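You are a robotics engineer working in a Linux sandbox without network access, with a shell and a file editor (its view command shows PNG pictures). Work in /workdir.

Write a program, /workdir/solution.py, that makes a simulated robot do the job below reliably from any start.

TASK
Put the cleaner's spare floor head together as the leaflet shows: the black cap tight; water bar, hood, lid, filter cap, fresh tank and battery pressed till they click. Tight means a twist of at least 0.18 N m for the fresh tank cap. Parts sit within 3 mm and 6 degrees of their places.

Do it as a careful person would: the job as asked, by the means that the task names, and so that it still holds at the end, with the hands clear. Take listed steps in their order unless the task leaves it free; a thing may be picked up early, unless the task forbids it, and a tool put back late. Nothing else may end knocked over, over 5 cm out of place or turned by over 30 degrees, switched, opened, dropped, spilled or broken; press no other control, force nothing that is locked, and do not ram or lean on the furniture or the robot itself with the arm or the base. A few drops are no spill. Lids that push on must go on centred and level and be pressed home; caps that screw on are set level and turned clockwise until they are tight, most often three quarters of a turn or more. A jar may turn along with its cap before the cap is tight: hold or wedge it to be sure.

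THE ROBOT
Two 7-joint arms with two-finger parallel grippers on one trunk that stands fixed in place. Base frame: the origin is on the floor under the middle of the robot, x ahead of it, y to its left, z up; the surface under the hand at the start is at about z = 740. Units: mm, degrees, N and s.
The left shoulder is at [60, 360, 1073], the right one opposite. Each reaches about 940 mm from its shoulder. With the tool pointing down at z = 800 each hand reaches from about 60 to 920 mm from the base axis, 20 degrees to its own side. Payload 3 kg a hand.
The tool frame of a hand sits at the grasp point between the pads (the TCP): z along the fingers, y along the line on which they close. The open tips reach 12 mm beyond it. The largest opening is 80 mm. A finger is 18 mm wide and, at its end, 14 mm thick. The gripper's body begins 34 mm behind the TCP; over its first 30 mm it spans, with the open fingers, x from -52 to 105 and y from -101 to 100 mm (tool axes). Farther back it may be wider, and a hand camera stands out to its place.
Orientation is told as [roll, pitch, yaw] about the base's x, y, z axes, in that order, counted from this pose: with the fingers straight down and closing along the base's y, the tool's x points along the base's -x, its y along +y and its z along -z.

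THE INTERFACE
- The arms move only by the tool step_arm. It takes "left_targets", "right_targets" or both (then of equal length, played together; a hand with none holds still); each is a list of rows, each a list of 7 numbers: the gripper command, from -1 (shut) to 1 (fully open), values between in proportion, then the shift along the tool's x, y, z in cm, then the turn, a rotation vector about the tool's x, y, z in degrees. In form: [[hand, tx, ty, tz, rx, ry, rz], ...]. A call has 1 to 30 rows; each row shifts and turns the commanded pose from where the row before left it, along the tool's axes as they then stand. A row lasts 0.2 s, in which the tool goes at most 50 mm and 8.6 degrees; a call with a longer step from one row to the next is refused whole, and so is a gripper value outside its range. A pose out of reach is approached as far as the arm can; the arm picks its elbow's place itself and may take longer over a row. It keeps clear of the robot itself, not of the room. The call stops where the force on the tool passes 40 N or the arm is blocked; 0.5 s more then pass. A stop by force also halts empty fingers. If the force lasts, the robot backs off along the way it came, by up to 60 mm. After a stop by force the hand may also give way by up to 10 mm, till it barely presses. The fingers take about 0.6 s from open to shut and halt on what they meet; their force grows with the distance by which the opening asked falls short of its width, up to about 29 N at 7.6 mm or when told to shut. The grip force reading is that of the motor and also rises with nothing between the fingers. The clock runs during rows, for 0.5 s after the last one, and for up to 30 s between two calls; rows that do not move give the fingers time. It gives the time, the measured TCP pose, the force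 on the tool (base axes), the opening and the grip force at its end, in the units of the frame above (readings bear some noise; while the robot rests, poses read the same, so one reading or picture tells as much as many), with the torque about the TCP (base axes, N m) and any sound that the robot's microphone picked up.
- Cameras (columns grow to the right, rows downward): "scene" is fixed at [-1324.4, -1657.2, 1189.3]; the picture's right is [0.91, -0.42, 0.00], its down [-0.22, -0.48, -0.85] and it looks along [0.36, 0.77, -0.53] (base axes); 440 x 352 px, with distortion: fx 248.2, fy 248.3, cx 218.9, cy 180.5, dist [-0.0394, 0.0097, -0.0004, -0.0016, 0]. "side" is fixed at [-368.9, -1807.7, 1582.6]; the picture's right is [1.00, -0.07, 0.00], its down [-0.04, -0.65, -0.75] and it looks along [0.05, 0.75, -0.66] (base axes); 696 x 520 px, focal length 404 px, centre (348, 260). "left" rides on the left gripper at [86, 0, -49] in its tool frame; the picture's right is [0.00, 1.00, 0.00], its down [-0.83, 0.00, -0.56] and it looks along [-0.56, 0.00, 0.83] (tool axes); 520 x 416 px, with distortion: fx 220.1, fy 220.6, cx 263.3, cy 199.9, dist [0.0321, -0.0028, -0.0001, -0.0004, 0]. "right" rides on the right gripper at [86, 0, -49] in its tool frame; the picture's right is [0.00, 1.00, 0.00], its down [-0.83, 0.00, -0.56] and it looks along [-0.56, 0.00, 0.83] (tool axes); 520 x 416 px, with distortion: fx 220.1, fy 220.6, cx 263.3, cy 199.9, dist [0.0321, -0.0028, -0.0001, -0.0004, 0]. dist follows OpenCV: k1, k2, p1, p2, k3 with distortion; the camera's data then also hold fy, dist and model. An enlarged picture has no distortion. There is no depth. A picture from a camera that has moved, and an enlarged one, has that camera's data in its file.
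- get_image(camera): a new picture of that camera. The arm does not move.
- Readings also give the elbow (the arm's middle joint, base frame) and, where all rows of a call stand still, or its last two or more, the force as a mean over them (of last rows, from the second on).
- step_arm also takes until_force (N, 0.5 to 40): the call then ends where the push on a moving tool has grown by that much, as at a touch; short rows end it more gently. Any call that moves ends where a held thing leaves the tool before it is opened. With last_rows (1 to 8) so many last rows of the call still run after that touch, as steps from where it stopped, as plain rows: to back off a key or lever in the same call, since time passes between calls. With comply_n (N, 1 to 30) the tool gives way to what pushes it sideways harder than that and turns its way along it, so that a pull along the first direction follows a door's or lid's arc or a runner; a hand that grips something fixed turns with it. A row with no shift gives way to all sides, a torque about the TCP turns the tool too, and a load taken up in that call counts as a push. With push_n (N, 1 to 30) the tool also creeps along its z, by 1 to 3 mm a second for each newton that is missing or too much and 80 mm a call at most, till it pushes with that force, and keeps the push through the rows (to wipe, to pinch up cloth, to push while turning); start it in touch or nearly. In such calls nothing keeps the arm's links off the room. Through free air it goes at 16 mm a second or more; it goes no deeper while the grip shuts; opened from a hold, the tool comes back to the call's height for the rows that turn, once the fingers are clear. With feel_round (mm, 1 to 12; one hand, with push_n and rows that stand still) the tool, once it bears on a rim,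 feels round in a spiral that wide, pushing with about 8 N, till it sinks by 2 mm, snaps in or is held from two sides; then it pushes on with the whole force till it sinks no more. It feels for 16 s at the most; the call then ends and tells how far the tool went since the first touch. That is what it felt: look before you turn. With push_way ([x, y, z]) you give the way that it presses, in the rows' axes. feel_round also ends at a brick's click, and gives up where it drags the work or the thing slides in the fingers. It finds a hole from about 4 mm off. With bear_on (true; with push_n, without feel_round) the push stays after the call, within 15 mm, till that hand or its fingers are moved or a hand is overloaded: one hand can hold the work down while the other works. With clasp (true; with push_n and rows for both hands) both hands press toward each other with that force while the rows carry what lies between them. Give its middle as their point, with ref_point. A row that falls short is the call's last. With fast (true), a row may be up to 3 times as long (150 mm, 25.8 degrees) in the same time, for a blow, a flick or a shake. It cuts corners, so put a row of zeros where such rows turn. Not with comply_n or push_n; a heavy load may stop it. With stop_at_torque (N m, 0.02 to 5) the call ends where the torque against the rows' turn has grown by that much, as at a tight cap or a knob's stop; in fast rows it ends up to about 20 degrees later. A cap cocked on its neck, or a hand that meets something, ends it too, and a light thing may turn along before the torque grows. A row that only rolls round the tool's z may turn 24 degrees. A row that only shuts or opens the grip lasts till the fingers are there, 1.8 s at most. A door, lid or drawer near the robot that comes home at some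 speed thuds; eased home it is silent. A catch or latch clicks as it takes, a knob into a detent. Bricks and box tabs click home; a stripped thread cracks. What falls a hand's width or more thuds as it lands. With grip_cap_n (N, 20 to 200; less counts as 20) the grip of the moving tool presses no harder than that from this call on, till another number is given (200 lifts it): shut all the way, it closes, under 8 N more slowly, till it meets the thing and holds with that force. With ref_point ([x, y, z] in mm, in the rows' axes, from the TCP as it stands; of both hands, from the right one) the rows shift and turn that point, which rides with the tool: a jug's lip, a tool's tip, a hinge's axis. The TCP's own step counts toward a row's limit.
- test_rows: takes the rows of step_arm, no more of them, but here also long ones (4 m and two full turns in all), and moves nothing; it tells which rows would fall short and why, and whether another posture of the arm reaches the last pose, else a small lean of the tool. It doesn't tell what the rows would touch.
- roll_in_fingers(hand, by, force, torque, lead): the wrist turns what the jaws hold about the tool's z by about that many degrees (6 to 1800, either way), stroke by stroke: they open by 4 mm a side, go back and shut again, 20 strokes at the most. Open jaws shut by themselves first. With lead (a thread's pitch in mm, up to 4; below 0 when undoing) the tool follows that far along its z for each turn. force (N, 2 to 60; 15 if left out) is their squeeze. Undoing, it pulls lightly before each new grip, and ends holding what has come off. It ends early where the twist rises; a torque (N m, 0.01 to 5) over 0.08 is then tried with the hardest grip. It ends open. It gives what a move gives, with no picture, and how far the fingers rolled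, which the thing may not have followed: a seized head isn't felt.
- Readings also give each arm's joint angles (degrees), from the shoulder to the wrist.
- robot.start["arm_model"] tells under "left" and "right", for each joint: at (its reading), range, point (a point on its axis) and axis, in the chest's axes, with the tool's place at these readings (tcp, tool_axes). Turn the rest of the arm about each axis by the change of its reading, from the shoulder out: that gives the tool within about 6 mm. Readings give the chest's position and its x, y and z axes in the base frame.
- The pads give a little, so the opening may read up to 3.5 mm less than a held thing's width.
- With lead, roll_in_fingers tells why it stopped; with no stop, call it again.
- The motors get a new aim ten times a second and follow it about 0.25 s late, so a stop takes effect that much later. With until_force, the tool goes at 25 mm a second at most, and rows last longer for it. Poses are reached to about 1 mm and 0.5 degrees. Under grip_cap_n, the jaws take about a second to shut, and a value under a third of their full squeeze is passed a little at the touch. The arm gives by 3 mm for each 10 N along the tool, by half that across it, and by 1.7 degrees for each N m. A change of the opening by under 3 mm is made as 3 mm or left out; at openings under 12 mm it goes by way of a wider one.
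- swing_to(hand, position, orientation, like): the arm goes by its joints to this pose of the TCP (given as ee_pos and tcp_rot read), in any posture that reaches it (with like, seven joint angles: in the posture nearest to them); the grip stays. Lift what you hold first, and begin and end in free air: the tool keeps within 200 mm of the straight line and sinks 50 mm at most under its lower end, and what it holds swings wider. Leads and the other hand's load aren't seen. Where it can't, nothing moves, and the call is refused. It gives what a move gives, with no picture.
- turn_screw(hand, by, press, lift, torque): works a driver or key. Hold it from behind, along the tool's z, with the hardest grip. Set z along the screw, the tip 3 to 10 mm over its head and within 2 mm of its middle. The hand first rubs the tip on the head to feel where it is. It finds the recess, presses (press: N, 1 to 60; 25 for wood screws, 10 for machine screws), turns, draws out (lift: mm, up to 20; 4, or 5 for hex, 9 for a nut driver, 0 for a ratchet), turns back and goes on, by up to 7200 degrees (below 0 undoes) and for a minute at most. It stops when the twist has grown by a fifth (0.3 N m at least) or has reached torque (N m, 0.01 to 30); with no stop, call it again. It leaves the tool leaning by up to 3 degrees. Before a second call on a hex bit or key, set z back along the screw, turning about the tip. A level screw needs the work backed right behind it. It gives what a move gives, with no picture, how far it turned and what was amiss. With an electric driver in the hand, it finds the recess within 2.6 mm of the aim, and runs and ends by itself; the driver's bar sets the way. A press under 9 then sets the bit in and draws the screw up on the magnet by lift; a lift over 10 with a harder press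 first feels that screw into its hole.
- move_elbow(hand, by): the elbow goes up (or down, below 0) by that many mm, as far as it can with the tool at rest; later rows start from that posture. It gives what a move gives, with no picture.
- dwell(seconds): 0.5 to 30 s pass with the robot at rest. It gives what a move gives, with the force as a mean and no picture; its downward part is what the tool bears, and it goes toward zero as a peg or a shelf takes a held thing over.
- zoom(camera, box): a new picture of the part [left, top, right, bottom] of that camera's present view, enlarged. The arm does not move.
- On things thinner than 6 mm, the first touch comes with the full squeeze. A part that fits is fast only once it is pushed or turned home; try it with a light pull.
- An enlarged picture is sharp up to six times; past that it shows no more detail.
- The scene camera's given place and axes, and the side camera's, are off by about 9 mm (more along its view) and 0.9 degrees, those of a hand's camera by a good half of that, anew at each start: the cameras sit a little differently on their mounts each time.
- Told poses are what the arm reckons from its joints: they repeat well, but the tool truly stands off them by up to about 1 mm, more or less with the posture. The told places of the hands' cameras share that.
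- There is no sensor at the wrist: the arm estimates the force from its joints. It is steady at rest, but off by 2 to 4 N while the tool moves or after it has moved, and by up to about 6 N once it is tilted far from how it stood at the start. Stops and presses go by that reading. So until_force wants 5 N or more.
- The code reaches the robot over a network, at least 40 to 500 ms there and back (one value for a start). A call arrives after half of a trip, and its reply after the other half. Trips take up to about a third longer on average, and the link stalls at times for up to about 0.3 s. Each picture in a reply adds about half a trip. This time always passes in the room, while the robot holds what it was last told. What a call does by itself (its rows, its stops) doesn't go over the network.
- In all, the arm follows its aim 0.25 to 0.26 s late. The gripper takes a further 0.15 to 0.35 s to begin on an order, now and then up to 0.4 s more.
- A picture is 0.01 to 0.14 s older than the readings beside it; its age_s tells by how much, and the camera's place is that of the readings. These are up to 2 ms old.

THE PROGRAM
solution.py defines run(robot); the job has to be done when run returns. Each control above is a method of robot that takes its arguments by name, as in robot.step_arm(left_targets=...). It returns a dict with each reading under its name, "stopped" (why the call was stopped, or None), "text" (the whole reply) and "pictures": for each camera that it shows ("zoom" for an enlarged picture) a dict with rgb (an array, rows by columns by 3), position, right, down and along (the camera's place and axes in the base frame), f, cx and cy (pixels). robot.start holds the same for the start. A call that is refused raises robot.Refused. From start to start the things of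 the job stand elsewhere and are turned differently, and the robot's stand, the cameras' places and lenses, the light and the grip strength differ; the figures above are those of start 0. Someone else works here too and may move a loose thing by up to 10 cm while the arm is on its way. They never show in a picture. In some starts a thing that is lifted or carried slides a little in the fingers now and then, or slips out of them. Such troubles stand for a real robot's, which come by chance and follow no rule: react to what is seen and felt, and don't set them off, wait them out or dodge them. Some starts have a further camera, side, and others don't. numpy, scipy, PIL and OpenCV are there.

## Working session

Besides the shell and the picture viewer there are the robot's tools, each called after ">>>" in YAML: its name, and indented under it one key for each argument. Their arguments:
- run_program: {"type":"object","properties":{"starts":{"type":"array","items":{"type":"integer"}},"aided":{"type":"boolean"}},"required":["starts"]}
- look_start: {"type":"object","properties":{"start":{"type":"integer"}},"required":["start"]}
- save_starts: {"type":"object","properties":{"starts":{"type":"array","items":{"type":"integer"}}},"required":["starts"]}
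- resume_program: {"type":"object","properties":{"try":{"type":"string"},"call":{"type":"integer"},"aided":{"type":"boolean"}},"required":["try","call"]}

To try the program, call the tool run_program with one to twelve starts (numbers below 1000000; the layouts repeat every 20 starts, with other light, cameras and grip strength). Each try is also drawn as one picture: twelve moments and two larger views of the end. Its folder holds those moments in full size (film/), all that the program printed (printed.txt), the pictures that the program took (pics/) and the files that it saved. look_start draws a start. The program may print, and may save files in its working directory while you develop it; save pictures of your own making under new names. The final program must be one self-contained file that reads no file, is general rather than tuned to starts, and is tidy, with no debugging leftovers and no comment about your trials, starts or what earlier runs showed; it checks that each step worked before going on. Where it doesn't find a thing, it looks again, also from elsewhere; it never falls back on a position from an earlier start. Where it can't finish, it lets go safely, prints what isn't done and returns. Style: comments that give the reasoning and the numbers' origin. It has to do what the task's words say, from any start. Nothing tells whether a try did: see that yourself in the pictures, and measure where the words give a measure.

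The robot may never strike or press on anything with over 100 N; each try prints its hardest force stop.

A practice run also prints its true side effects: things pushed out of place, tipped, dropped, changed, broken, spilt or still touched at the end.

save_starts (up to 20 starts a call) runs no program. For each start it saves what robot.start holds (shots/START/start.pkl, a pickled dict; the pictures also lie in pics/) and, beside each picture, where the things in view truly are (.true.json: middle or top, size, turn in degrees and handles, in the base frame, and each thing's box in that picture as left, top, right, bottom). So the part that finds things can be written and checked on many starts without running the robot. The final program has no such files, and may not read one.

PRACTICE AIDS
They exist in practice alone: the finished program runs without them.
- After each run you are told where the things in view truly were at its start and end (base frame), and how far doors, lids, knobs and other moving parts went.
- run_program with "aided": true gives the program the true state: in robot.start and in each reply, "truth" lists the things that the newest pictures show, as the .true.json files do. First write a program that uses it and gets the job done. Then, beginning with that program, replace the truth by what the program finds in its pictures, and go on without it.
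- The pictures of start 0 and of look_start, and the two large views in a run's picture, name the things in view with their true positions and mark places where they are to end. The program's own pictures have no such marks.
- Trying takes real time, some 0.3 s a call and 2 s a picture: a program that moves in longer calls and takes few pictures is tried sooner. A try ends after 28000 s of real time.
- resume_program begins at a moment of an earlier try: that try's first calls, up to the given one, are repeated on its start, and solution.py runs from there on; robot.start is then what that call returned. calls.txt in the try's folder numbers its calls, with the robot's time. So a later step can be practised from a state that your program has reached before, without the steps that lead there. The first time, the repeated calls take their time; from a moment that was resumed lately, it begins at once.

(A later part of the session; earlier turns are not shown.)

>>> run_program:
  starts: [96,97,98,99,112,95]
  aided: true

```text
start 96: the program ran to its end; ended at 1684 s after 865 calls; force stops 0; side effects: none; picture: runs/040_start96/film.png
truly, at the start (base frame, mm): floor head chassis middle [478.0, 48.0, 778.0], turned -96.0 degrees; rear wheel middle [694.0, 307.0, 762.0], turned -143.0 degrees; short roller middle [381.0, 309.0, 767.0], turned -90.0 degrees; lint comb middle [519.0, 309.0, 758.0], turned -90.0 degrees; rear wheel middle [700.0, 399.0, 762.0], turned 37.0 degrees; short roller middle [458.0, 309.0, 767.0], turned -90.0 degrees; lint comb middle [561.0, 309.0, 758.0], turned -90.0 degrees; small dirty-water tank middle [581.0, -175.0, 783.0], turned -84.0 degrees; dirt basket middle [601.0, -352.0, 777.0], turned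 -84.0 degrees; red float middle [408.0, -251.0, 756.0], turned -84.0 degrees; foam filter middle [401.0, -186.0, 755.0], turned -84.0 degrees; inlet sieve middle [404.0, -316.0, 755.0], turned -84.0 degrees; water bar middle [351.0, -306.0, 757.0], turned 96.0 degrees; roller hood middle [502.0, 450.0, 763.0], turned 0.0 degrees; dirty tank lid middle [474.0, -365.0, 757.0], turned -84.0 degrees; filter cap middle [473.0, -180.0, 757.0], turned -84.0 degrees
truly, at the end (base frame, mm): floor head chassis middle [478.0, 48.0, 778.0], turned -96.0 degrees; rear wheel middle [584.0, -55.0, 763.0], turned -96.0 degrees; short roller middle [385.0, 127.0, 765.0], turned -96.0 degrees; rear wheel middle [604.0, 128.0, 763.0], turned 84.0 degrees; lint comb middle [405.0, -12.0, 776.0], turned -96.0 degrees; small dirty-water tank middle [501.0, -46.0, 801.0], turned -96.0 degrees; dirt basket middle [502.0, -46.0, 799.0], turned -96.0 degrees; foam filter middle [502.0, -46.0, 860.0], turned -120.0 degrees; inlet sieve middle [497.0, 139.0, 846.0], turned -29.0 degrees; water bar middle [441.0, 52.0, 776.0], turned 84.0 degrees; roller hood middle [384.0, 58.0, 799.0], turned -96.0 degrees; dirty tank lid middle [501.0, -46.0, 848.0], turned -96.0 degrees; filter cap middle [501.0, -46.0, 863.0], turned -120.0 degrees; small fresh-water tank middle [520.0, 136.0, 806.0], turned -96.0 degrees; fresh tank cap middle [494.0, 144.0, 871.0], turned -38.0 degrees; battery pack middle [484.0, -268.0, 768.0], turned -84.0 degrees
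TROUBLE injected drop comb [ 520.8  309.5  869.  -126.9 -127.6   -0.1]
TROUBLE comb it slipped from the fingers
TROUBLE comb it slipped from the fingers
TROUBLE comb it lies the other way round
TROUBLE injected drop lid [ 474.1 -365.2  856.7  133.7 -120.1    0. ]
TROUBLE lid it slipped from the fingers
TROUBLE injected drop cap [625.5 265.5 851.8  44.4 173.7  -0.3]
TROUBLE cap it slipped from the fingers
TROUBLE cap the jaws did not close on it
TROUBLE cap it does not sit in its place
TROUBLE cap it does not go in
TROUBLE cap it does not go in
TROUBLE cap it does not go in
TROUBLE cap it does not go in
TROUBLE cap it does not go in
TROUBLE cap it does not go in
TROUBLE cap it does not go in
TROUBLE cap it does not go in
TROUBLE cap it does not go in
Stopped: it does not go in. Not fitted: black cap, battery.

start 97: the program ran to its end; ended at 1326 s after 667 calls; force stops 0; side effects: none; picture: runs/040_start97/film.png
truly, at the start (base frame, mm): floor head chassis middle [441.0, 148.0, 778.0], turned -96.0 degrees; rear wheel middle [576.0, 480.0, 766.0], turned -90.0 degrees; short roller middle [334.0, 412.0, 767.0], turned -90.0 degrees; lint comb middle [472.0, 412.0, 758.0], turned -90.0 degrees; rear wheel middle [576.0, 426.0, 766.0], turned -90.0 degrees; short roller middle [411.0, 412.0, 767.0], turned -90.0 degrees; lint comb middle [514.0, 412.0, 758.0], turned -90.0 degrees; small dirty-water tank middle [715.0, -141.0, 779.0], turned -173.0 degrees; dirt basket middle [535.0, -268.0, 777.0], turned -92.0 degrees; foam filter middle [359.0, -76.0, 755.0], turned -92.0 degrees; inlet sieve middle [345.0, -206.0, 755.0], turned -92.0 degrees; water bar middle [300.0, -172.0, 757.0], turned -92.0 degrees; roller hood middle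 [455.0, 553.0, 763.0], turned 0.0 degrees; dirty tank lid middle [407.0, -264.0, 757.0], turned -92.0 degrees; filter cap middle [431.0, -80.0, 757.0], turned -92.0 degrees; small fresh-water tank middle [536.0, -151.0, 770.0], turned 159.0 degrees
truly, at the end (base frame, mm): floor head chassis middle [441.0, 148.0, 778.0], turned -96.0 degrees; rear wheel middle [547.0, 45.0, 763.0], turned -96.0 degrees; short roller middle [347.0, 227.0, 765.0], turned 84.0 degrees; lint comb middle [382.0, 223.0, 776.0], turned -96.0 degrees; rear wheel middle [566.0, 227.0, 763.0], turned -96.0 degrees; short roller middle [333.0, 91.0, 765.0], turned -96.0 degrees; lint comb middle [368.0, 88.0, 776.0], turned -96.0 degrees; small dirty-water tank middle [464.0, 54.0, 801.0], turned -96.0 degrees; dirt basket middle [464.0, 53.0, 799.0], turned -96.0 degrees; foam filter middle [464.0, 53.0, 860.0], turned -159.0 degrees; inlet sieve middle [345.0, -206.0, 755.0], turned -92.0 degrees; water bar middle [403.0, 152.0, 776.0], turned -96.0 degrees; roller hood middle [347.0, 158.0, 799.0], turned -96.0 degrees; dirty tank lid middle [464.0, 54.0, 848.0], turned -96.0 degrees; filter cap middle [464.0, 54.0, 863.0], turned -143.0 degrees; small fresh-water tank middle [380.0, 521.0, 770.0], turned 145.0 degrees
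TROUBLE injected drop bar [ 300.3 -172.4  848.6 -129.5 -124.8    0.2]
TROUBLE bar it slipped from the fingers
TROUBLE bar the hand met something on its way down
TROUBLE twist [-74.   1. 104. 127. 162. -10. 120.] [ 687.8 -169.   861.2   35.2  131.2  -14.6]
TROUBLE fresh a call was refused (it found no way there; nothing moved)
TROUBLE twist [-96. -33. 109. 101.  35.  94.   3.] [ 538.6  100.  1030.3   -0.  -156.    -0. ]
TROUBLE twist [-46.   3.  75. 121. 162. -16. 120.] [ 690.8 -145.   861.2   35.2  131.2  -14.6]
TROUBLE fresh a call was refused (it found no way there; nothing moved)
TROUBLE fresh the hand met something on its way down
TROUBLE twist [-87. -58. 118.  87. 164. -33.  44.] [ 664.  -170.7  860.  -139.3  -37.3  -80.4]
TROUBLE fresh a call was refused (it found no way there; nothing moved)
TROUBLE twist [-96. -36. 107. 100.  37.  96.   1.] [ 538.6  100.  1030.3   -0.  -156.    -0. ]
TROUBLE twist [-87. -58. 119.  87. 165. -32.  43.] [ 664.  -179.7  860.  -139.3  -37.3  -80.4]
TROUBLE fresh a call was refused (it found no way there; nothing moved)
TROUBLE twist [-94. -44. 100.  99.  44. 101.  -3.] [ 538.6  100.  1030.3   -0.  -156.    -0. ]
TROUBLE twist [-86. -55. 116.  89. 164. -33.  42.] [ 667.  -146.7  860.  -139.3  -37.3  -80.4]
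TROUBLE fresh a call was refused (it found no way there; nothing moved)
TROUBLE twist [  75.  -28. -109.  154.  122.   -0. -182.] [354.9 519.  804.4  26.6 147.5  -7.2]
TROUBLE fresh a call was refused (it found no way there; nothing moved)
TROUBLE twist [  85.  -16. -116.  159.  111.   11. -164.] [354.9 519.  804.4  26.6 147.5  -7.2]
TROUBLE fresh a call was refused (it found no way there; nothing moved)
TROUBLE twist [  83.  -17. -115.  158.  112.   10. -166.] [354.9 519.  804.4  26.6 147.5  -7.2]
TROUBLE fresh it slipped from the fingers
TROUBLE twist [-20.  19.  20. 136. 127.  24.  99.] [ 687.8 -169.   861.2   35.2  131.2  -14.6]
TROUBLE fresh a call was refused (it found no way there; nothing moved)
TROUBLE twist [-150.    7.  163.  139.  161.  -33.   93.] [ 538.6  100.  1030.3   -0.  -156.    -0. ]
TROUBLE twist [-14.  19.  14. 135. 126.  25. 102.] [ 690.8 -169.   861.2   35.2  131.2  -14.6]
TROUBLE fresh a call was refused (it found no way there; nothing moved)
Stopped: a call was refused (it found no way there; nothing moved). Not fitted: fresh tank, sieve, black cap, battery.

start 98: the program ran to its end; ended at 1169 s after 589 calls; force stops 0; side effects: none; picture: runs/040_start98/film.png
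truly, at the start (base frame, mm): floor head chassis middle [533.0, 88.0, 778.0], turned -90.0 degrees; rear wheel middle [682.0, 418.0, 766.0], turned -91.0 degrees; short roller middle [438.0, 355.0, 767.0], turned -91.0 degrees; lint comb middle [576.0, 352.0, 758.0], turned -91.0 degrees; rear wheel middle [680.0, 364.0, 766.0], turned -91.0 degrees; short roller middle [515.0, 353.0, 767.0], turned -91.0 degrees; lint comb middle [618.0, 351.0, 758.0], turned -91.0 degrees; small dirty-water tank middle [653.0, -124.0, 783.0], turned -84.0 degrees; dirt basket middle [674.0, -301.0, 777.0], turned -84.0 degrees; red float middle [480.0, -201.0, 756.0], turned -84.0 degrees; foam filter middle [473.0, -136.0, 755.0], turned -84.0 degrees; inlet sieve middle [477.0, -266.0, 755.0], turned -84.0 degrees; water bar middle [401.0, -222.0, 755.0], turned -71.0 degrees; roller hood middle [562.0, 494.0, 763.0], turned -1.0 degrees; dirty tank lid middle [547.0, -315.0, 757.0], turned -84.0 degrees; filter cap middle [545.0, -130.0, 757.0], turned -84.0 degrees
truly, at the end (base frame, mm): floor head chassis middle [533.0, 88.0, 778.0], turned -90.0 degrees; rear wheel middle [648.0, 180.0, 763.0], turned -90.0 degrees; short roller middle [431.0, 20.0, 765.0], turned -90.0 degrees; lint comb middle [466.0, 20.0, 776.0], turned -90.0 degrees; rear wheel middle [648.0, -4.0, 763.0], turned -90.0 degrees; short roller middle [431.0, 156.0, 765.0], turned -90.0 degrees; lint comb middle [466.0, 156.0, 776.0], turned -90.0 degrees; small dirty-water tank middle [565.0, -4.0, 801.0], turned -90.0 degrees; dirt basket middle [566.0, -4.0, 799.0], turned -90.0 degrees; red float middle [566.0, -3.0, 782.0], turned -26.0 degrees; foam filter middle [565.0, -4.0, 860.0],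 turned -155.0 degrees; inlet sieve middle [541.0, 179.0, 846.0], turned -85.0 degrees; water bar middle [495.0, 88.0, 776.0], turned -90.0 degrees; roller hood middle [438.0, 88.0, 799.0], turned -90.0 degrees; dirty tank lid middle [565.0, -4.0, 848.0], turned -90.0 degrees; filter cap middle [565.0, -4.0, 863.0], turned -158.0 degrees
TROUBLE injected drop roller [515.6 353.5 866.  128.8 125.5  -0.3]
TROUBLE roller it slipped from the fingers
TROUBLE injected drop foam [ 473.8 -135.6  843.4 -155.1   90.7    1.2]
TROUBLE foam it slipped from the fingers
TROUBLE injected drop filter_cap [ 544.5 -129.9  861.8 -142.3  110.     0.2]
TROUBLE filter_cap it slipped from the fingers
ALL DONE 1163.2 clicks 6

start 99: the program ran to its end; ended at 1250 s after 586 calls; force stops 0; side effects: none; picture: runs/040_start99/film.png
truly, at the start (base frame, mm): floor head chassis middle [618.0, 45.0, 778.0], turned -89.0 degrees; rear wheel middle [723.0, 377.0, 766.0], turned -90.0 degrees; short roller middle [481.0, 309.0, 767.0], turned -90.0 degrees; lint comb middle [619.0, 309.0, 758.0], turned -90.0 degrees; rear wheel middle [800.0, 395.0, 762.0], turned -71.0 degrees; short roller middle [558.0, 309.0, 767.0], turned -90.0 degrees; lint comb middle [661.0, 309.0, 758.0], turned -90.0 degrees; small dirty-water tank middle [700.0, -182.0, 783.0], turned -85.0 degrees; dirt basket middle [717.0, -359.0, 777.0], turned -85.0 degrees; red float middle [526.0, -254.0, 756.0], turned -85.0 degrees; foam filter middle [520.0, -189.0, 755.0], turned -85.0 degrees; inlet sieve middle [521.0, -319.0, 755.0], turned -85.0 degrees; water bar middle [442.0, -289.0, 755.0], turned -100.0 degrees; roller hood middle [602.0, 450.0, 763.0], turned 0.0 degrees;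 dirty tank lid middle [589.0, -370.0, 757.0], turned -85.0 degrees; filter cap middle [592.0, -185.0, 757.0], turned -85.0 degrees
truly, at the end (base frame, mm): floor head chassis middle [617.0, 45.0, 778.0], turned -89.0 degrees; rear wheel middle [735.0, -44.0, 763.0], turned -89.0 degrees; short roller middle [517.0, -27.0, 765.0], turned -89.0 degrees; lint comb middle [552.0, -25.0, 776.0], turned -88.0 degrees; rear wheel middle [731.0, 139.0, 763.0], turned -89.0 degrees; short roller middle [514.0, 109.0, 765.0], turned -88.0 degrees; lint comb middle [549.0, 111.0, 776.0], turned -88.0 degrees; small dirty-water tank middle [652.0, -46.0, 801.0], turned -89.0 degrees; dirt basket middle [653.0, -46.0, 799.0], turned -88.0 degrees; red float middle [653.0, -45.0, 782.0], turned -7.0 degrees; foam filter middle [653.0, -45.0, 860.0], turned -69.0 degrees; inlet sieve middle [624.0, 137.0, 847.0], turned -40.0 degrees; water bar middle [579.0, 44.0, 776.0], turned -89.0 degrees; roller hood middle [523.0, 42.0, 799.0], turned -89.0 degrees; dirty tank lid middle [652.0, -46.0, 848.0], turned -88.0 degrees; filter cap middle [652.0, -46.0, 863.0], turned -98.0 degrees
TROUBLE injected drop wheel [ 722.9  377.9  882.9   -0.2 -179.9   -0. ]
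TROUBLE wheel it slipped from the fingers
TROUBLE injected drop basket [ 716.6 -357.9  896.2 -132.   121.6    0.9]
TROUBLE basket it slipped from the fingers
TROUBLE foam the jaws did not close on it
TROUBLE injected drop fresh [ 708.  -272.   883.7   -6.7  179.8    0.2]
TROUBLE fresh it slipped from the fingers
ALL DONE 1244.4 clicks 6

start 112: the program ran to its end; ended at 1046 s after 593 calls; force stops 2, the hardest at 43 N; side effects: none; picture: runs/040_start112/film.png
truly, at the start (base frame, mm): floor head chassis middle [413.0, 156.0, 778.0], turned -93.0 degrees; rear wheel middle [573.0, 477.0, 766.0], turned -90.0 degrees; short roller middle [331.0, 409.0, 767.0], turned -90.0 degrees; lint comb middle [469.0, 409.0, 758.0], turned -90.0 degrees; rear wheel middle [573.0, 423.0, 766.0], turned -90.0 degrees; short roller middle [408.0, 409.0, 767.0], turned -90.0 degrees; lint comb middle [511.0, 409.0, 758.0], turned -90.0 degrees; small dirty-water tank middle [535.0, -76.0, 783.0], turned -87.0 degrees; dirt basket middle [545.0, -253.0, 777.0], turned -87.0 degrees; red float middle [358.0, -142.0, 756.0], turned -87.0 degrees; foam filter middle [354.0, -76.0, 755.0], turned -87.0 degrees; inlet sieve middle [351.0, -207.0, 755.0], turned -87.0 degrees; water bar middle [303.0, -177.0, 757.0], turned -87.0 degrees; roller hood middle [452.0, 550.0, 763.0], turned 0.0 degrees; dirty tank lid middle [417.0, -259.0, 757.0], turned -87.0 degrees; filter cap middle [426.0, -75.0, 757.0], turned -87.0 degrees
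truly, at the end (base frame, mm): floor head chassis middle [412.0, 156.0, 778.0], turned -93.0 degrees; rear wheel middle [522.0, 59.0, 763.0], turned -93.0 degrees; short roller middle [314.0, 231.0, 765.0], turned 87.0 degrees; rear wheel middle [533.0, 242.0, 763.0], turned -93.0 degrees; small dirty-water tank middle [439.0, 63.0, 801.0], turned 87.0 degrees; dirt basket middle [440.0, 64.0, 799.0], turned -93.0 degrees; red float middle [440.0, 63.0, 782.0], turned -121.0 degrees; foam filter middle [439.0, 63.0, 860.0], turned -153.0 degrees; inlet sieve middle [426.0, 248.0, 847.0], turned -12.0 degrees; water bar middle [374.0, 159.0, 776.0], turned -93.0 degrees; roller hood middle [317.0, 162.0, 799.0], turned -93.0 degrees; dirty tank lid middle [439.0, 63.0, 848.0], turned -93.0 degrees; filter cap middle [439.0, 63.0, 863.0], turned -106.0 degrees; small fresh-water tank middle [449.0, 247.0, 806.0], turned -93.0 degrees; fresh tank cap middle [426.0, 248.0, 848.0], turned 46.0 degrees; battery pack middle [426.0, 156.0, 786.0], turned -93.0 degrees
TROUBLE injected drop hood [ 452.6  551.5  866.8    0.1 -164.7    0. ]
TROUBLE hood it slipped from the fingers
TROUBLE dirty it slipped from the fingers
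TROUBLE injected drop float [ 358.4 -142.4  817.7  166.1  -69.3   -0.2]
TROUBLE float it slipped from the fingers
TROUBLE injected drop lid [ 416.6 -259.2  828.5 -130.5  123.9    0.1]
TROUBLE lid it slipped from the fingers
ALL DONE 1041.5 clicks 6

start 95: the program ran to its end; ended at 1130 s after 529 calls; force stops 0; side effects: none; picture: runs/040_start95/film.png
truly, at the start (base frame, mm): floor head chassis middle [480.0, 167.0, 778.0], turned -90.0 degrees; rear wheel middle [699.0, 416.0, 762.0], turned 15.0 degrees; short roller middle [381.0, 409.0, 767.0], turned -90.0 degrees; lint comb middle [519.0, 409.0, 758.0], turned -90.0 degrees; rear wheel middle [698.0, 522.0, 762.0], turned -97.0 degrees; short roller middle [458.0, 409.0, 767.0], turned -90.0 degrees; lint comb middle [561.0, 409.0, 758.0], turned -90.0 degrees; small dirty-water tank middle [600.0, -75.0, 783.0], turned -90.0 degrees; dirt basket middle [602.0, -253.0, 777.0], turned -90.0 degrees; red float middle [420.0, -133.0, 756.0], turned -90.0 degrees; foam filter middle [420.0, -67.0, 755.0], turned -90.0 degrees; inlet sieve middle [410.0, -197.0, 755.0], turned -90.0 degrees; water bar middle [364.0, -165.0, 757.0], turned -90.0 degrees; roller hood middle [502.0, 550.0, 763.0], turned 0.0 degrees; dirty tank lid middle [474.0, -253.0, 757.0], turned -90.0 degrees; filter cap middle [492.0, -69.0, 757.0], turned -90.0 degrees
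truly, at the end (base frame, mm): floor head chassis middle [480.0, 167.0, 778.0], turned -91.0 degrees; rear wheel middle [595.0, 75.0, 763.0], turned 90.0 degrees; lint comb middle [412.0, 99.0, 776.0], turned -91.0 degrees; rear wheel middle [596.0, 258.0, 763.0], turned -91.0 degrees; short roller middle [377.0, 100.0, 765.0], turned -91.0 degrees; small dirty-water tank middle [511.0, 75.0, 801.0], turned 89.0 degrees; dirt basket middle [512.0, 76.0, 799.0], turned -90.0 degrees; foam filter middle [512.0, 75.0, 860.0], turned -60.0 degrees; inlet sieve middle [410.0, -197.0, 755.0], turned -90.0 degrees; water bar middle [442.0, 167.0, 776.0], turned -91.0 degrees; roller hood middle [385.0, 168.0, 799.0], turned -91.0 degrees; dirty tank lid middle [511.0, 75.0, 848.0], turned -91.0 degrees; filter cap middle [511.0, 75.0, 863.0], turned -76.0 degrees; small fresh-water tank middle [594.0, -214.0, 770.0], turned 11.0 degrees; fresh tank cap middle [609.0, 377.0, 758.0], turned -94.0 degrees; battery pack middle [485.0, -156.0, 768.0], turned 145.0 degrees
TROUBLE injected drop comb [ 518.7  409.8  856.8 -127.3 -127.3   -0.2]
TROUBLE comb it slipped from the fingers
TROUBLE injected drop dirty [598.5 -74.  897.7  -0.2 179.9   0. ]
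TROUBLE dirty it slipped from the fingers
TROUBLE fresh there is no room for the hand
TROUBLE fresh there is no room for the hand
TROUBLE fresh there is no room for the hand
TROUBLE fresh there is no room for the hand
TROUBLE fresh there is no room for the hand
TROUBLE fresh there is no room for the hand
TROUBLE fresh there is no room for the hand
TROUBLE fresh there is no room for the hand
TROUBLE fresh there is no room for the hand
TROUBLE fresh there is no room for the hand
TROUBLE fresh there is no room for the hand
Stopped: there is no room for the hand. Not fitted: fresh tank, sieve, black cap, battery.
```

```bash
cd /workdir && grep -n "step 14" -A75 runs/040_start97/moves.txt | cut -c1-230
```

```text
377:[step 14 at call 321, 715 s]
378-   #322 609s step r [399.6, -499.6, 1080.8] [-0.1, 0.3, 0.0] F[-0.8, 0.5, -0.3] T[-0.1, -0.21, -0.11] w56.1 g0.0   
379-   #323 613s step l [538.9, 99.4, 1029.7] [0.0, 24.0, -0.2] F[0.6, -0.7, -0.6] T[0.15, 0.15, -0.05] w79.7 g0.1   
380-   #324 614s move l [539.0, 100.2, 1029.9] [-0.1, 24.0, -0.2] F[-0.4, -2.7, 0.7] T[0.41, -0.08, 0.0] w79.7 g0.1 {'by': 300}  left hand out of reach, approached as far as the arm can: row 1 
381-   #326 616s step l [692.2, 121.1, 1029.1] [-0.1, 24.0, -0.2] F[1.1, -0.3, 0.0] T[0.16, 0.1, 0.05] w79.7 g0.1   
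382-   #328 620s step l [718.1, 446.6, 1029.5] [-0.2, 24.0, -0.2] F[-0.1, -0.7, -0.7] T[0.12, -0.06, 0.12] w79.7 g0.1   
383-   #330 622s step l [538.0, 449.9, 1029.6] [-0.1, 24.2, 0.3] F[0.6, -2.6, -0.9] T[0.41, -0.02, -0.04] w79.7 g0.0   
384-   #332 624s step l [400.1, 499.1, 1079.9] [0.0, 0.1, -0.1] F[-1.2, -0.8, -1.5] T[0.13, -0.11, -0.14] w79.7 g0.0   
385-   #333 627s step r [538.9, -250.1, 1030.0] [-0.1, 24.2, -0.2] F[-0.1, 0.7, -0.8] T[-0.13, -0.14, -0.06] w80.0 g0.0   
386-   #335 629s step r [718.8, -255.6, 1030.7] [0.0, 24.1, -0.1] F[-0.9, -0.3, -0.6] T[0.0, -0.22, -0.06] w80.0 g0.0   
387-fresh left cost 17.5 pick [ 492.4 -160.3  776.1   -0.    -0.1  -20.6] place [354.  518.  777.   -0.4  -0.1 -20.6] room 10 10
388-   #337 645s step r [399.3, -500.3, 1080.0] [0.0, 0.0, 0.1] F[-0.1, 1.1, -0.4] T[-0.17, 0.04, 0.03] w80.0 g0.2   
389-   #338 650s step l [536.9, -151.9, 868.6] [0.1, 0.3, -20.5] F[-0.2, -1.9, 1.3] T[0.24, 0.01, 0.06] w79.7 g0.1   
390- flips 0.63 0.63 [(0, np.float64(0.41), np.float64(0.29)), (0, np.float64(0.42), np.float64(0.29)), (0, np.float64(0.53), np.float64(0.51))]
391- seen [ 0.5  0.9  0.5 -0.3 -0.2 -0.2] 0.63 0.63 [0.74 0.81]
392-   #340 652s step l [492.1, -159.4, 831.3] [0.1, -0.4, -20.9] F[0.0, -1.7, 0.1] T[0.29, -0.02, -0.02] w47.7 g0.1   
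393-   #341 654s move l [492.4, -159.3, 831.5] [0.1, -0.4, -20.9] F[-0.7, -1.0, 1.3] T[0.2, -0.1, 0.01] w47.7 g0.1 {'by': 300}  left hand out of reach, approached as far as the arm can: row 1 
394-   #342 657s step l [492.3, -159.5, 775.7] [0.1, -0.4, -20.9] F[-0.8, -1.0, 0.1] T[0.16, -0.03, 0.08] w47.7 g0.0 {'until_force': 8}  
395-   #343 658s step l [492.4, -159.5, 775.9] [0.1, -0.4, -20.9] F[-0.6, -1.2, 0.1] T[0.21, -0.02, 0.07] w32.2 g34.0 {'grip_cap_n': 200}  
396-   #344 660s step l [492.2, -158.9, 806.2] [0.1, -0.3, -20.9] F[-1.1, 0.0, -1.5] T[0.02, -0.04, -0.1] w32.2 g33.9   
397-   #345 666s step l [355.5, 518.2, 805.3] [-0.4, -0.3, -20.9] F[0.1, -0.2, 0.0] T[0.07, 0.02, 0.02] w32.2 g34.3   
398-   #346 669s step l [354.6, 518.1, 774.9] [-0.1, -0.4, -20.4] F[-0.9, -1.0, -0.8] T[0.15, -0.05, -0.03] w32.2 g34.3 {'until_force': 8} STOP stopped in row 7 (left hand): the force on the tool changed by as much as was asked; t
399-   #347 670s step l [354.7, 518.1, 775.1] [-0.3, -0.1, -20.4] F[0.2, -1.1, -0.7] T[0.18, -0.05, 0.02] w40.3 g0.0 {'grip_cap_n': 200}  
400-   #348 672s step l [354.4, 517.8, 820.2] [-0.3, -0.1, -20.4] F[-0.3, 1.1, 0.0] T[-0.02, -0.1, -0.26] w40.3 g0.0   
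401-   #349 676s step l [537.8, 99.7, 1030.5] [0.0, 24.2, -0.5] F[-1.3, -0.1, 0.2] T[0.01, -0.04, 0.01] w80.0 g0.1   
402-   #351 678s step l [692.2, 121.6, 1029.8] [-0.1, 24.1, 0.0] F[-0.3, 0.2, 0.8] T[0.07, 0.04, -0.04] w80.0 g0.1   
403-   #353 682s step l [718.6, 446.4, 1029.7] [-0.1, 24.1, 0.0] F[0.9, -1.3, 0.2] T[0.29, 0.01, -0.06] w80.0 g0.0   
404-   #355 684s step l [538.4, 450.0, 1030.2] [-0.1, 24.0, 0.0] F[0.4, -1.9, 1.6] T[0.33, -0.01, -0.09] w80.0 g0.1   
405-   #357 686s step l [399.3, 499.9, 1079.6] [0.1, -0.1, 0.0] F[0.2, 0.0, -0.2] T[0.1, -0.02, -0.08] w80.0 g0.0   
406-   #358 689s step r [538.6, -249.8, 1030.2] [0.2, 24.2, 0.3] F[-0.6, 0.7, 0.1] T[0.06, -0.12, 0.02] w80.0 g0.0   
407-   #360 691s step r [718.7, -254.7, 1029.6] [0.2, 24.2, 0.3] F[-0.9, -0.6, -0.4] T[0.08, -0.25, -0.06] w80.0 g0.0   
408-fresh left cost 21.9 pick [350.3 519.7 773.4 -62.1  11.2 148.4] place [ 687.8 -169.   831.2  -11.8  -43.9  -28.4] room 10 10
409-   #362 698s step r [399.7, -499.6, 1079.7] [-0.1, -0.2, 0.0] F[1.1, 0.1, -0.1] T[0.0, 0.11, -0.02] w80.0 g0.0   
410-   #363 702s step l [398.3, 525.9, 869.2] [0.0, 0.2, 99.5] F[1.8, -1.1, 1.6] T[0.22, 0.18, 0.04] w80.0 g0.1   
411- flips 0.8 0.86 [(0, np.float64(0.39), np.float64(0.24)), (0, np.float64(0.39), np.float64(0.25)), (0, np.float64(0.75), np.float64(0.77))]
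412- seen [ 1.7  0.4 -0.6  0.1 -0.8 -0.3] 0.8 0.86 [0.86 0.89]
413-   #365 706s step l [350.8, 520.3, 828.2] [-0.1, 46.2, 159.5] F[-2.2, -0.3, -1.7] T[-0.14, -0.16, 0.09] w48.0 g0.1   
414-   #366 709s step l [351.7, 519.9, 773.2] [-0.1, 46.2, 159.5] F[1.5, 0.3, 0.3] T[-0.16, 0.11, -0.05] w48.0 g0.1 {'until_force': 8}  
415-   #367 711s step l [351.3, 519.7, 773.1] [-0.1, 46.2, 159.5] F[1.4, 0.4, 0.6] T[-0.19, 0.11, -0.04] w32.5 g34.1 {'grip_cap_n': 200}  
416-   #368 712s step l [350.8, 519.8, 803.2] [0.0, 46.1, 159.6] F[0.4, -1.1, -2.1] T[-0.09, -0.02, -0.17] w32.5 g33.9   
417-   #369 720s step l [532.3, 148.2, 1022.7] [42.7, -4.7, -109.9] F[1.9, -0.5, 0.1] T[-0.19, 0.04, -0.21] w32.5 g33.9   left hand out of reach, approached as far as the arm can: row 21 (row 21: joint 5 at its end (1 is at the sh
418-   #370 722s step l [529.8, 140.3, 1015.6] [42.9, -6.5, -108.3] F[-1.1, 0.2, 0.7] T[-0.14, 0.05, -0.08] w32.5 g33.5   left hand out of reach, approached as far as the arm can: row 1 (row 1: joint 5, 7 at its end (1 is at the s
419-TROUBLE twist [-74.   1. 104. 127. 162. -10. 120.] [ 687.8 -169.   861.2   35.2  131.2  -14.6]
420-   #371 725s step l [486.5, 260.5, 1036.7] [16.8, 26.4, 170.3] F[1.4, -1.3, 0.3] T[0.11, 0.11, -0.06] w32.5 g34.0   left hand out of reach, approached as far as the arm can: row 12 (row 12: joint 5, 6 at its end (1 is at the s
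421-   #372 727s step l [474.6, 243.0, 1043.9] [12.3, 30.6, 154.6] F[1.1, -2.8, -1.5] T[0.17, 0.1, 0.06] w32.5 g33.8   left hand out of reach, approached as far as the arm can: row 3 (row 3: joint 5, 6 at its end (1 is at the shou
422-TROUBLE fresh a call was refused (it found no way there; nothing moved)
423-   #373 728s step l [473.7, 242.6, 1047.0] [12.1, 31.2, 154.5] F[0.4, 2.6, -1.0] T[-0.37, 0.02, -0.22] w32.5 g33.9   
424-   #374 732s step l [350.6, 520.7, 806.2] [0.1, 45.7, 159.5] F[-0.1, -0.3, 0.2] T[-0.1, 0.11, -0.02] w32.5 g33.2   
425-   #375 733s move l [350.8, 520.3, 806.5] [0.1, 45.8, 159.5] F[1.0, 0.2, -1.9] T[-0.22, -0.02, -0.2] w32.5 g33.6 {'by': 300}  left hand out of reach, approached as far as the arm can: row 1 
426-   #376 736s step l [351.4, 519.3, 772.5] [-0.4, 46.0, 159.6] F[1.3, -1.7, -1.0] T[-0.05, 0.02, 0.2] w32.5 g34.5 {'until_force': 8} STOP stopped in row 8 (left hand): the force on the tool changed by as much as was asked; the 
427-   #377 737s step l [351.3, 519.5, 772.5] [-0.4, 46.0, 159.6] F[1.6, -1.4, -0.9] T[-0.1, -0.01, 0.18] w40.3 g0.2 {'grip_cap_n': 200}  
428-   #378 739s step l [351.5, 519.2, 818.2] [-0.4, 46.0, 159.6] F[0.0, -1.2, -0.7] T[-0.09, -0.03, -0.02] w40.3 g0.0   
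429-   #379 745s step l [536.1, 100.4, 1032.5] [-0.2, 24.2, -0.3] F[0.0, -0.2, 0.8] T[0.14, -0.03, 0.04] w80.0 g0.0   
430-TROUBLE twist [-96. -33. 109. 101.  35.  94.   3.] [ 538.6  100.  1030.3   -0.  -156.    -0. ]
431-   #380 748s step l [400.1, 501.1, 1078.8] [-0.2, -0.4, 0.0] F[1.7, -1.8, -0.5] T[0.12, 0.1, -0.08] w80.0 g0.1   
432-   #381 750s move l [400.1, 501.2, 1078.8] [-0.1, -0.4, 0.1] F[0.5, -0.3, 0.0] T[0.12, 0.1, 0.07] w80.0 g0.0 {'by': 300}  left hand out of reach, approached as far as the arm can: row 1 
433-   #382 751s swin l [399.7, 499.7, 1079.8] [-0.1, -0.4, 0.0] F[0.8, -0.7, 0.3] T[0.12, 0.16, -0.05] w80.0 g0.1 {'position': [400.0, 500.0, 1080.0], 'orientation': [0.0, 0.0, 0.0], 'like': [-30.48136443650135, -32.9745580316920
434-   #383 754s step l [538.5, 100.3, 1028.3] [0.3, 24.3, 0.2] F[-0.2, -3.4, 0.1] T[0.42, 0.0, -0.04] w80.0 g0.0   
435-   #384 756s move l [538.5, 100.5, 1028.5] [0.3, 24.3, 0.2] F[-0.3, -2.8, 0.6] T[0.37, -0.05, 0.01] w80.0 g0.1 {'by': 300}  left hand out of reach, approached as far as the arm can: row 1 
436-   #386 758s step l [692.4, 121.7, 1028.4] [0.2, 24.3, 0.2] F[0.0, -1.1, 0.5] T[0.27, 0.05, -0.01] w80.0 g0.1   
437-   #387 759s move l [692.3, 121.5, 1028.9] [0.2, 24.3, 0.2] F[-0.5, -0.3, -0.5] T[0.16, -0.08, 0.07] w80.0 g0.0 {'by': 300}  left hand out of reach, approached as far as the arm can: row 1 
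438-   #389 762s step l [719.5, 446.7, 1028.7] [0.1, 24.3, 0.1] F[0.3, -1.6, 0.2] T[0.18, 0.02, -0.06] w80.0 g0.0   
439-   #391 764s step l [538.6, 450.9, 1029.5] [0.1, 24.2, 0.0] F[1.3, -2.2, -0.8] T[0.38, 0.13, -0.06] w80.0 g0.1   
440-   #393 767s step l [400.3, 500.3, 1079.4] [0.1, 0.1, -0.1] F[1.2, -2.0, -1.4] T[0.31, 0.23, -0.09] w80.0 g0.1   
441-   #394 770s step r [538.8, -249.6, 1029.7] [-0.1, 24.0, -0.3] F[-1.1, -0.6, -0.5] T[0.05, -0.11, -0.13] w80.0 g0.1   
442-   #396 772s step r [719.0, -253.7, 1029.4] [-0.1, 24.0, -0.3] F[-0.9, 0.1, -0.3] T[-0.21, -0.07, 0.04] w80.0 g0.1   
443-fresh left cost 21.8 pick [351.1 519.4 773.2 -63.   11.2 148.3] place [ 690.8 -145.   831.2  -11.8  -43.9  -28.4] room 10 10
444-   #398 780s step r [399.7, -500.6, 1080.0] [0.2, 0.0, 0.3] F[0.2, 0.8, -1.6] T[-0.15, 0.05, -0.01] w80.0 g0.0   
445-   #399 784s step l [399.2, 526.9, 871.4] [-0.2, 0.2, 99.7] F[1.6, -1.4, 0.5] T[0.16, 0.21, 0.04] w80.0 g0.1   
446- flips 0.8 0.86 [(0, np.float64(0.38), np.float64(0.24)), (0, np.float64(0.37), np.float64(0.24)), (0, np.float64(0.76), np.float64(0.78))]
447- seen [ 1.1 -0.2 -0.5 -0.2 -0.3  0.1] 0.8 0.86 [0.86 0.88]
448-   #401 788s step l [351.1, 520.0, 828.8] [0.0, 46.0, 159.5] F[0.6, -2.1, -0.1] T[-0.02, -0.01, 0.16] w48.0 g0.1   
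449-   #402 791s step l [351.8, 519.5, 773.9] [0.0, 46.0, 159.5] F[-0.2, -1.0, -0.3] T[-0.05, -0.03, 0.04] w48.0 g0.0 {'until_force': 8}  
450-   #403 792s step l [351.6, 519.5, 773.5] [0.3, 46.2, 159.7] F[-0.2, -0.2, -0.4] T[-0.19, 0.06, 0.02] w32.5 g34.1 {'grip_cap_n': 200}  
451-   #404 794s step l [351.0, 519.4, 803.7] [0.4, 46.2, 159.7] F[0.4, -1.3, -1.0] T[-0.1, 0.09, 0.08] w32.5 g33.6   
452-   #405 802s step l [547.9, 138.6, 1045.9] [42.3, -8.4, -106.0] F[0.5, -0.9, -1.2] T[-0.12, 0.16, 0.07] w32.5 g34.0   left hand out of reach, approached as far as the arm can: row 21 (row 21: joint 5, 7 at its end (1 is at the
```

```bash
cd /workdir && grep -n "step 14" -A50 runs/040_start95/moves.txt | cut -c1-230
```

```text
375:[step 14 at call 307, 768 s]
376-   #308 654s step l [539.3, 100.2, 1029.7] [0.0, 24.2, 0.2] F[-0.9, -0.4, -0.5] T[-0.03, -0.02, 0.14] w79.4 g0.0   
377-   #310 656s step l [692.4, 121.1, 1030.1] [-0.1, 24.3, 0.1] F[-2.2, -0.5, -0.1] T[0.06, -0.23, 0.2] w79.4 g0.1   
378-   #312 660s step l [719.1, 446.4, 1031.0] [0.1, 23.9, 0.1] F[-1.2, -1.1, 0.0] T[0.12, -0.12, 0.18] w79.4 g0.0   
379-   #314 663s step l [538.7, 449.6, 1030.9] [0.2, 23.8, 0.1] F[-0.7, -0.3, -0.2] T[-0.01, -0.1, 0.17] w79.4 g0.0   
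380-   #316 666s step l [400.9, 499.6, 1080.9] [0.2, 0.0, 0.1] F[0.3, -0.9, 0.2] T[0.12, 0.01, 0.1] w79.4 g0.1   
381-   #317 669s step r [539.3, -249.4, 1030.0] [0.4, 24.2, -0.1] F[-1.8, -1.5, -0.9] T[0.13, -0.28, -0.04] w80.2 g0.0   
382-   #319 672s step r [719.2, -254.6, 1029.1] [0.0, 23.9, -0.2] F[-1.3, -1.5, -1.0] T[0.1, -0.25, -0.12] w80.2 g0.0   
383-fresh right cost 17.4 pick [ 731.4 -182.8  772.9    0.    -0.   101.5] place [ 586.  -224.6  777.5   -1.    -1.2  101.5] room 10 10
384-   #321 687s step r [738.3, -173.2, 867.3] [0.1, 0.1, 101.3] F[0.0, -1.3, -0.6] T[0.12, -0.01, 0.02] w80.2 g0.1   
385- flips 0.78 0.82 [(0, np.float64(0.46), np.float64(0.31)), (0, np.float64(0.45), np.float64(0.3)), (0, np.float64(0.7), np.float64(0.71))]
386- seen [-0.8 -0.2  1.3  0.1 -0.8 -0.3] 0.78 0.82 [0.84 0.78]
387-   #323 689s step r [732.7, -181.9, 826.8] [0.0, 0.1, 101.3] F[-0.1, -0.5, -0.8] T[0.03, -0.11, 0.08] w80.2 g0.0   
388-   #324 692s step r [732.3, -182.6, 770.8] [0.0, 0.1, 101.8] F[-0.4, -0.7, -0.2] T[0.1, 0.03, 0.01] w80.2 g0.0 {'until_force': 8}  
389-   #325 694s step r [732.3, -182.6, 771.0] [0.0, 0.1, 101.8] F[0.0, -0.7, -0.3] T[0.15, 0.05, 0.0] w69.9 g30.0 {'grip_cap_n': 200}  
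390-   #326 696s step r [732.7, -182.0, 801.7] [0.0, 0.1, 101.8] F[-1.1, -0.3, -3.3] T[-0.06, -0.09, -0.09] w69.9 g30.0   
391-   #327 700s step r [586.0, -224.5, 807.1] [-1.4, 0.0, 101.3] F[0.7, -2.0, -0.1] T[0.17, -0.1, 0.02] w69.9 g30.0   
392-   #328 703s step r [586.1, -224.3, 775.6] [-1.3, 0.1, 101.3] F[-2.3, 0.3, 0.3] T[-0.16, -0.21, -0.04] w69.9 g29.7 {'until_force': 8} STOP stopped in row 8 (right hand): the force on the tool changed by as much as was asked; t
393-   #329 704s step r [586.1, -224.3, 775.5] [-1.3, 0.1, 101.8] F[-0.3, -0.6, -0.2] T[-0.03, -0.08, 0.0] w77.1 g0.1 {'grip_cap_n': 200}  
394-   #330 706s step r [586.0, -224.6, 820.1] [-1.3, 0.1, 101.8] F[-1.9, -3.2, -2.8] T[0.37, -0.26, 0.0] w77.1 g0.1   
395-   #331 710s step r [400.5, -500.9, 1079.5] [0.0, 0.0, 0.1] F[0.1, -0.5, -0.9] T[-0.05, -0.03, 0.01] w77.1 g0.1   
396-   #332 714s step l [539.7, 99.8, 1029.5] [0.3, 23.9, 0.4] F[-1.3, -1.0, -0.3] T[0.03, -0.08, 0.16] w79.4 g0.0   
397-   #334 717s step l [693.1, 120.3, 1029.1] [-0.1, 24.3, -0.2] F[-0.4, -0.9, 0.0] T[-0.03, 0.0, 0.2] w79.4 g0.0   
398-   #336 721s step l [719.2, 446.0, 1029.4] [0.0, 23.9, -0.1] F[0.3, -0.3, -1.3] T[0.01, 0.11, 0.24] w79.4 g0.0   
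399-   #338 724s step l [538.3, 449.6, 1030.9] [0.1, 23.9, -0.1] F[-0.1, -1.1, 1.2] T[0.15, -0.1, 0.15] w79.4 g0.1   
400-   #340 726s step l [400.9, 498.8, 1080.6] [0.1, 0.2, -0.1] F[0.4, -1.5, -0.5] T[0.08, 0.03, 0.15] w79.4 g0.1   
401-   #341 729s step r [538.4, -249.7, 1030.0] [0.2, 24.1, 0.3] F[-1.6, -1.3, -1.9] T[-0.04, -0.16, -0.09] w80.2 g0.0   
402-   #342 730s move r [538.4, -250.2, 1030.0] [0.2, 24.1, 0.3] F[-1.5, -1.2, -1.1] T[-0.06, -0.19, -0.11] w80.2 g0.1 {'by': 300}  right hand out of reach, approached as far as the arm can: row 1 
403-   #344 733s step r [718.7, -255.2, 1030.3] [0.2, 24.1, 0.3] F[-0.8, -0.9, -0.9] T[0.09, -0.17, -0.11] w80.2 g0.0   
404-   #345 734s move r [718.7, -255.3, 1030.7] [0.2, 24.1, 0.2] F[-0.8, -0.7, -0.9] T[0.09, -0.16, -0.11] w80.2 g0.0 {'by': 300}  right hand out of reach, approached as far as the arm can: row 1 
405-fresh right cost 20.4 pick [ 630.2 -183.6  775.7   -4.3   43.6   10.7] place [ 730.8 -194.2  831.2   11.8  -43.9   28.4] room -1.7 10
406-   #347 744s step r [593.0, -214.7, 872.1] [0.0, -0.2, 11.1] F[1.2, -0.2, -1.1] T[-0.04, 0.07, 0.14] w80.2 g0.1   
407-   #348 745s move r [593.1, -214.8, 872.0] [0.0, -0.1, 11.1] F[1.1, -0.3, -1.1] T[-0.03, 0.04, 0.13] w80.2 g0.1 {'by': 300}  right hand out of reach, approached as far as the arm can: row 1 
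408- flips 0.66 0.64 [(0, np.float64(0.3), np.float64(0.18)), (0, np.float64(0.31), np.float64(0.18)), (0, np.float64(0.63), np.float64(0.59))]
409- seen [ 0.5 -0.2  0.5  0.1 -1.5 -0.1] 0.66 0.64 [0.79 0.75]
410-TROUBLE fresh there is no room for the hand
411-   #350 749s step r [399.8, -500.0, 1079.7] [0.1, -0.1, 0.1] F[0.5, -1.1, -1.5] T[0.06, 0.01, 0.0] w47.9 g0.0   
412-   #351 753s step l [539.2, 99.6, 1029.5] [0.0, 24.2, -0.1] F[-0.7, -0.9, -1.5] T[-0.02, 0.04, 0.22] w79.4 g0.0   
413-   #353 756s step l [692.8, 121.5, 1030.0] [0.0, 24.2, 0.0] F[-1.5, -0.9, 0.0] T[0.03, -0.13, 0.13] w79.4 g0.0   
414-   #355 760s step l [718.3, 447.1, 1030.6] [0.1, 23.8, 0.2] F[-0.1, -1.1, 0.0] T[0.04, -0.03, 0.24] w79.4 g0.2   
415-   #357 763s step l [537.9, 450.2, 1030.5] [0.1, 23.8, 0.2] F[-1.8, -1.4, -1.1] T[0.14, -0.09, 0.19] w79.4 g0.0   
416-   #359 765s step l [400.3, 499.3, 1080.2] [0.0, 0.1, -0.1] F[-0.2, -1.1, -1.1] T[0.04, -0.06, 0.17] w79.4 g0.0   
417-   #360 768s step r [539.4, -249.7, 1029.5] [-0.2, 24.0, -0.2] F[-1.1, -2.4, -1.6] T[0.09, -0.07, -0.21] w80.2 g0.1   
418-   #361 769s move r [539.3, -250.1, 1029.6] [-0.1, 23.9, -0.2] F[-0.5, -2.5, -1.1] T[0.09, -0.02, -0.22] w80.2 g0.1 {'by': 300}  right hand out of reach, approached as far as the arm can: row 1 
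419-   #363 772s step r [719.0, -255.2, 1029.3] [-0.1, 24.0, -0.2] F[-2.2, -3.3, -1.8] T[0.29, -0.32, -0.26] w80.2 g0.1   
420-   #364 774s move r [719.1, -255.3, 1029.7] [-0.1, 23.9, -0.2] F[-0.2, -1.4, -0.5] T[0.16, -0.16, -0.16] w80.2 g0.1 {'by': 300}  right hand out of reach, approached as far as the arm can: row 1 
421-fresh right cost 20.8 pick [ 630.7 -183.2  773.9   -4.5   45.    10.8] place [ 730.8 -194.2  831.2   11.8  -43.9   28.4] room -1.7 10
422-   #366 783s step r [592.8, -214.0, 870.8] [0.1, -0.1, 11.3] F[-0.6, -1.5, -1.6] T[0.14, -0.1, 0.03] w80.2 g0.0   
423- flips 0.65 0.63 [(0, np.float64(0.31), np.float64(0.18)), (0, np.float64(0.31), np.float64(0.18)), (0, np.float64(0.62), np.float64(0.59))]
424- seen [-0.1 -0.4 -0.1 -0.1 -0.  -0.1] 0.65 0.63 [0.79 0.76]
425-TROUBLE fresh there is no room for the hand
```

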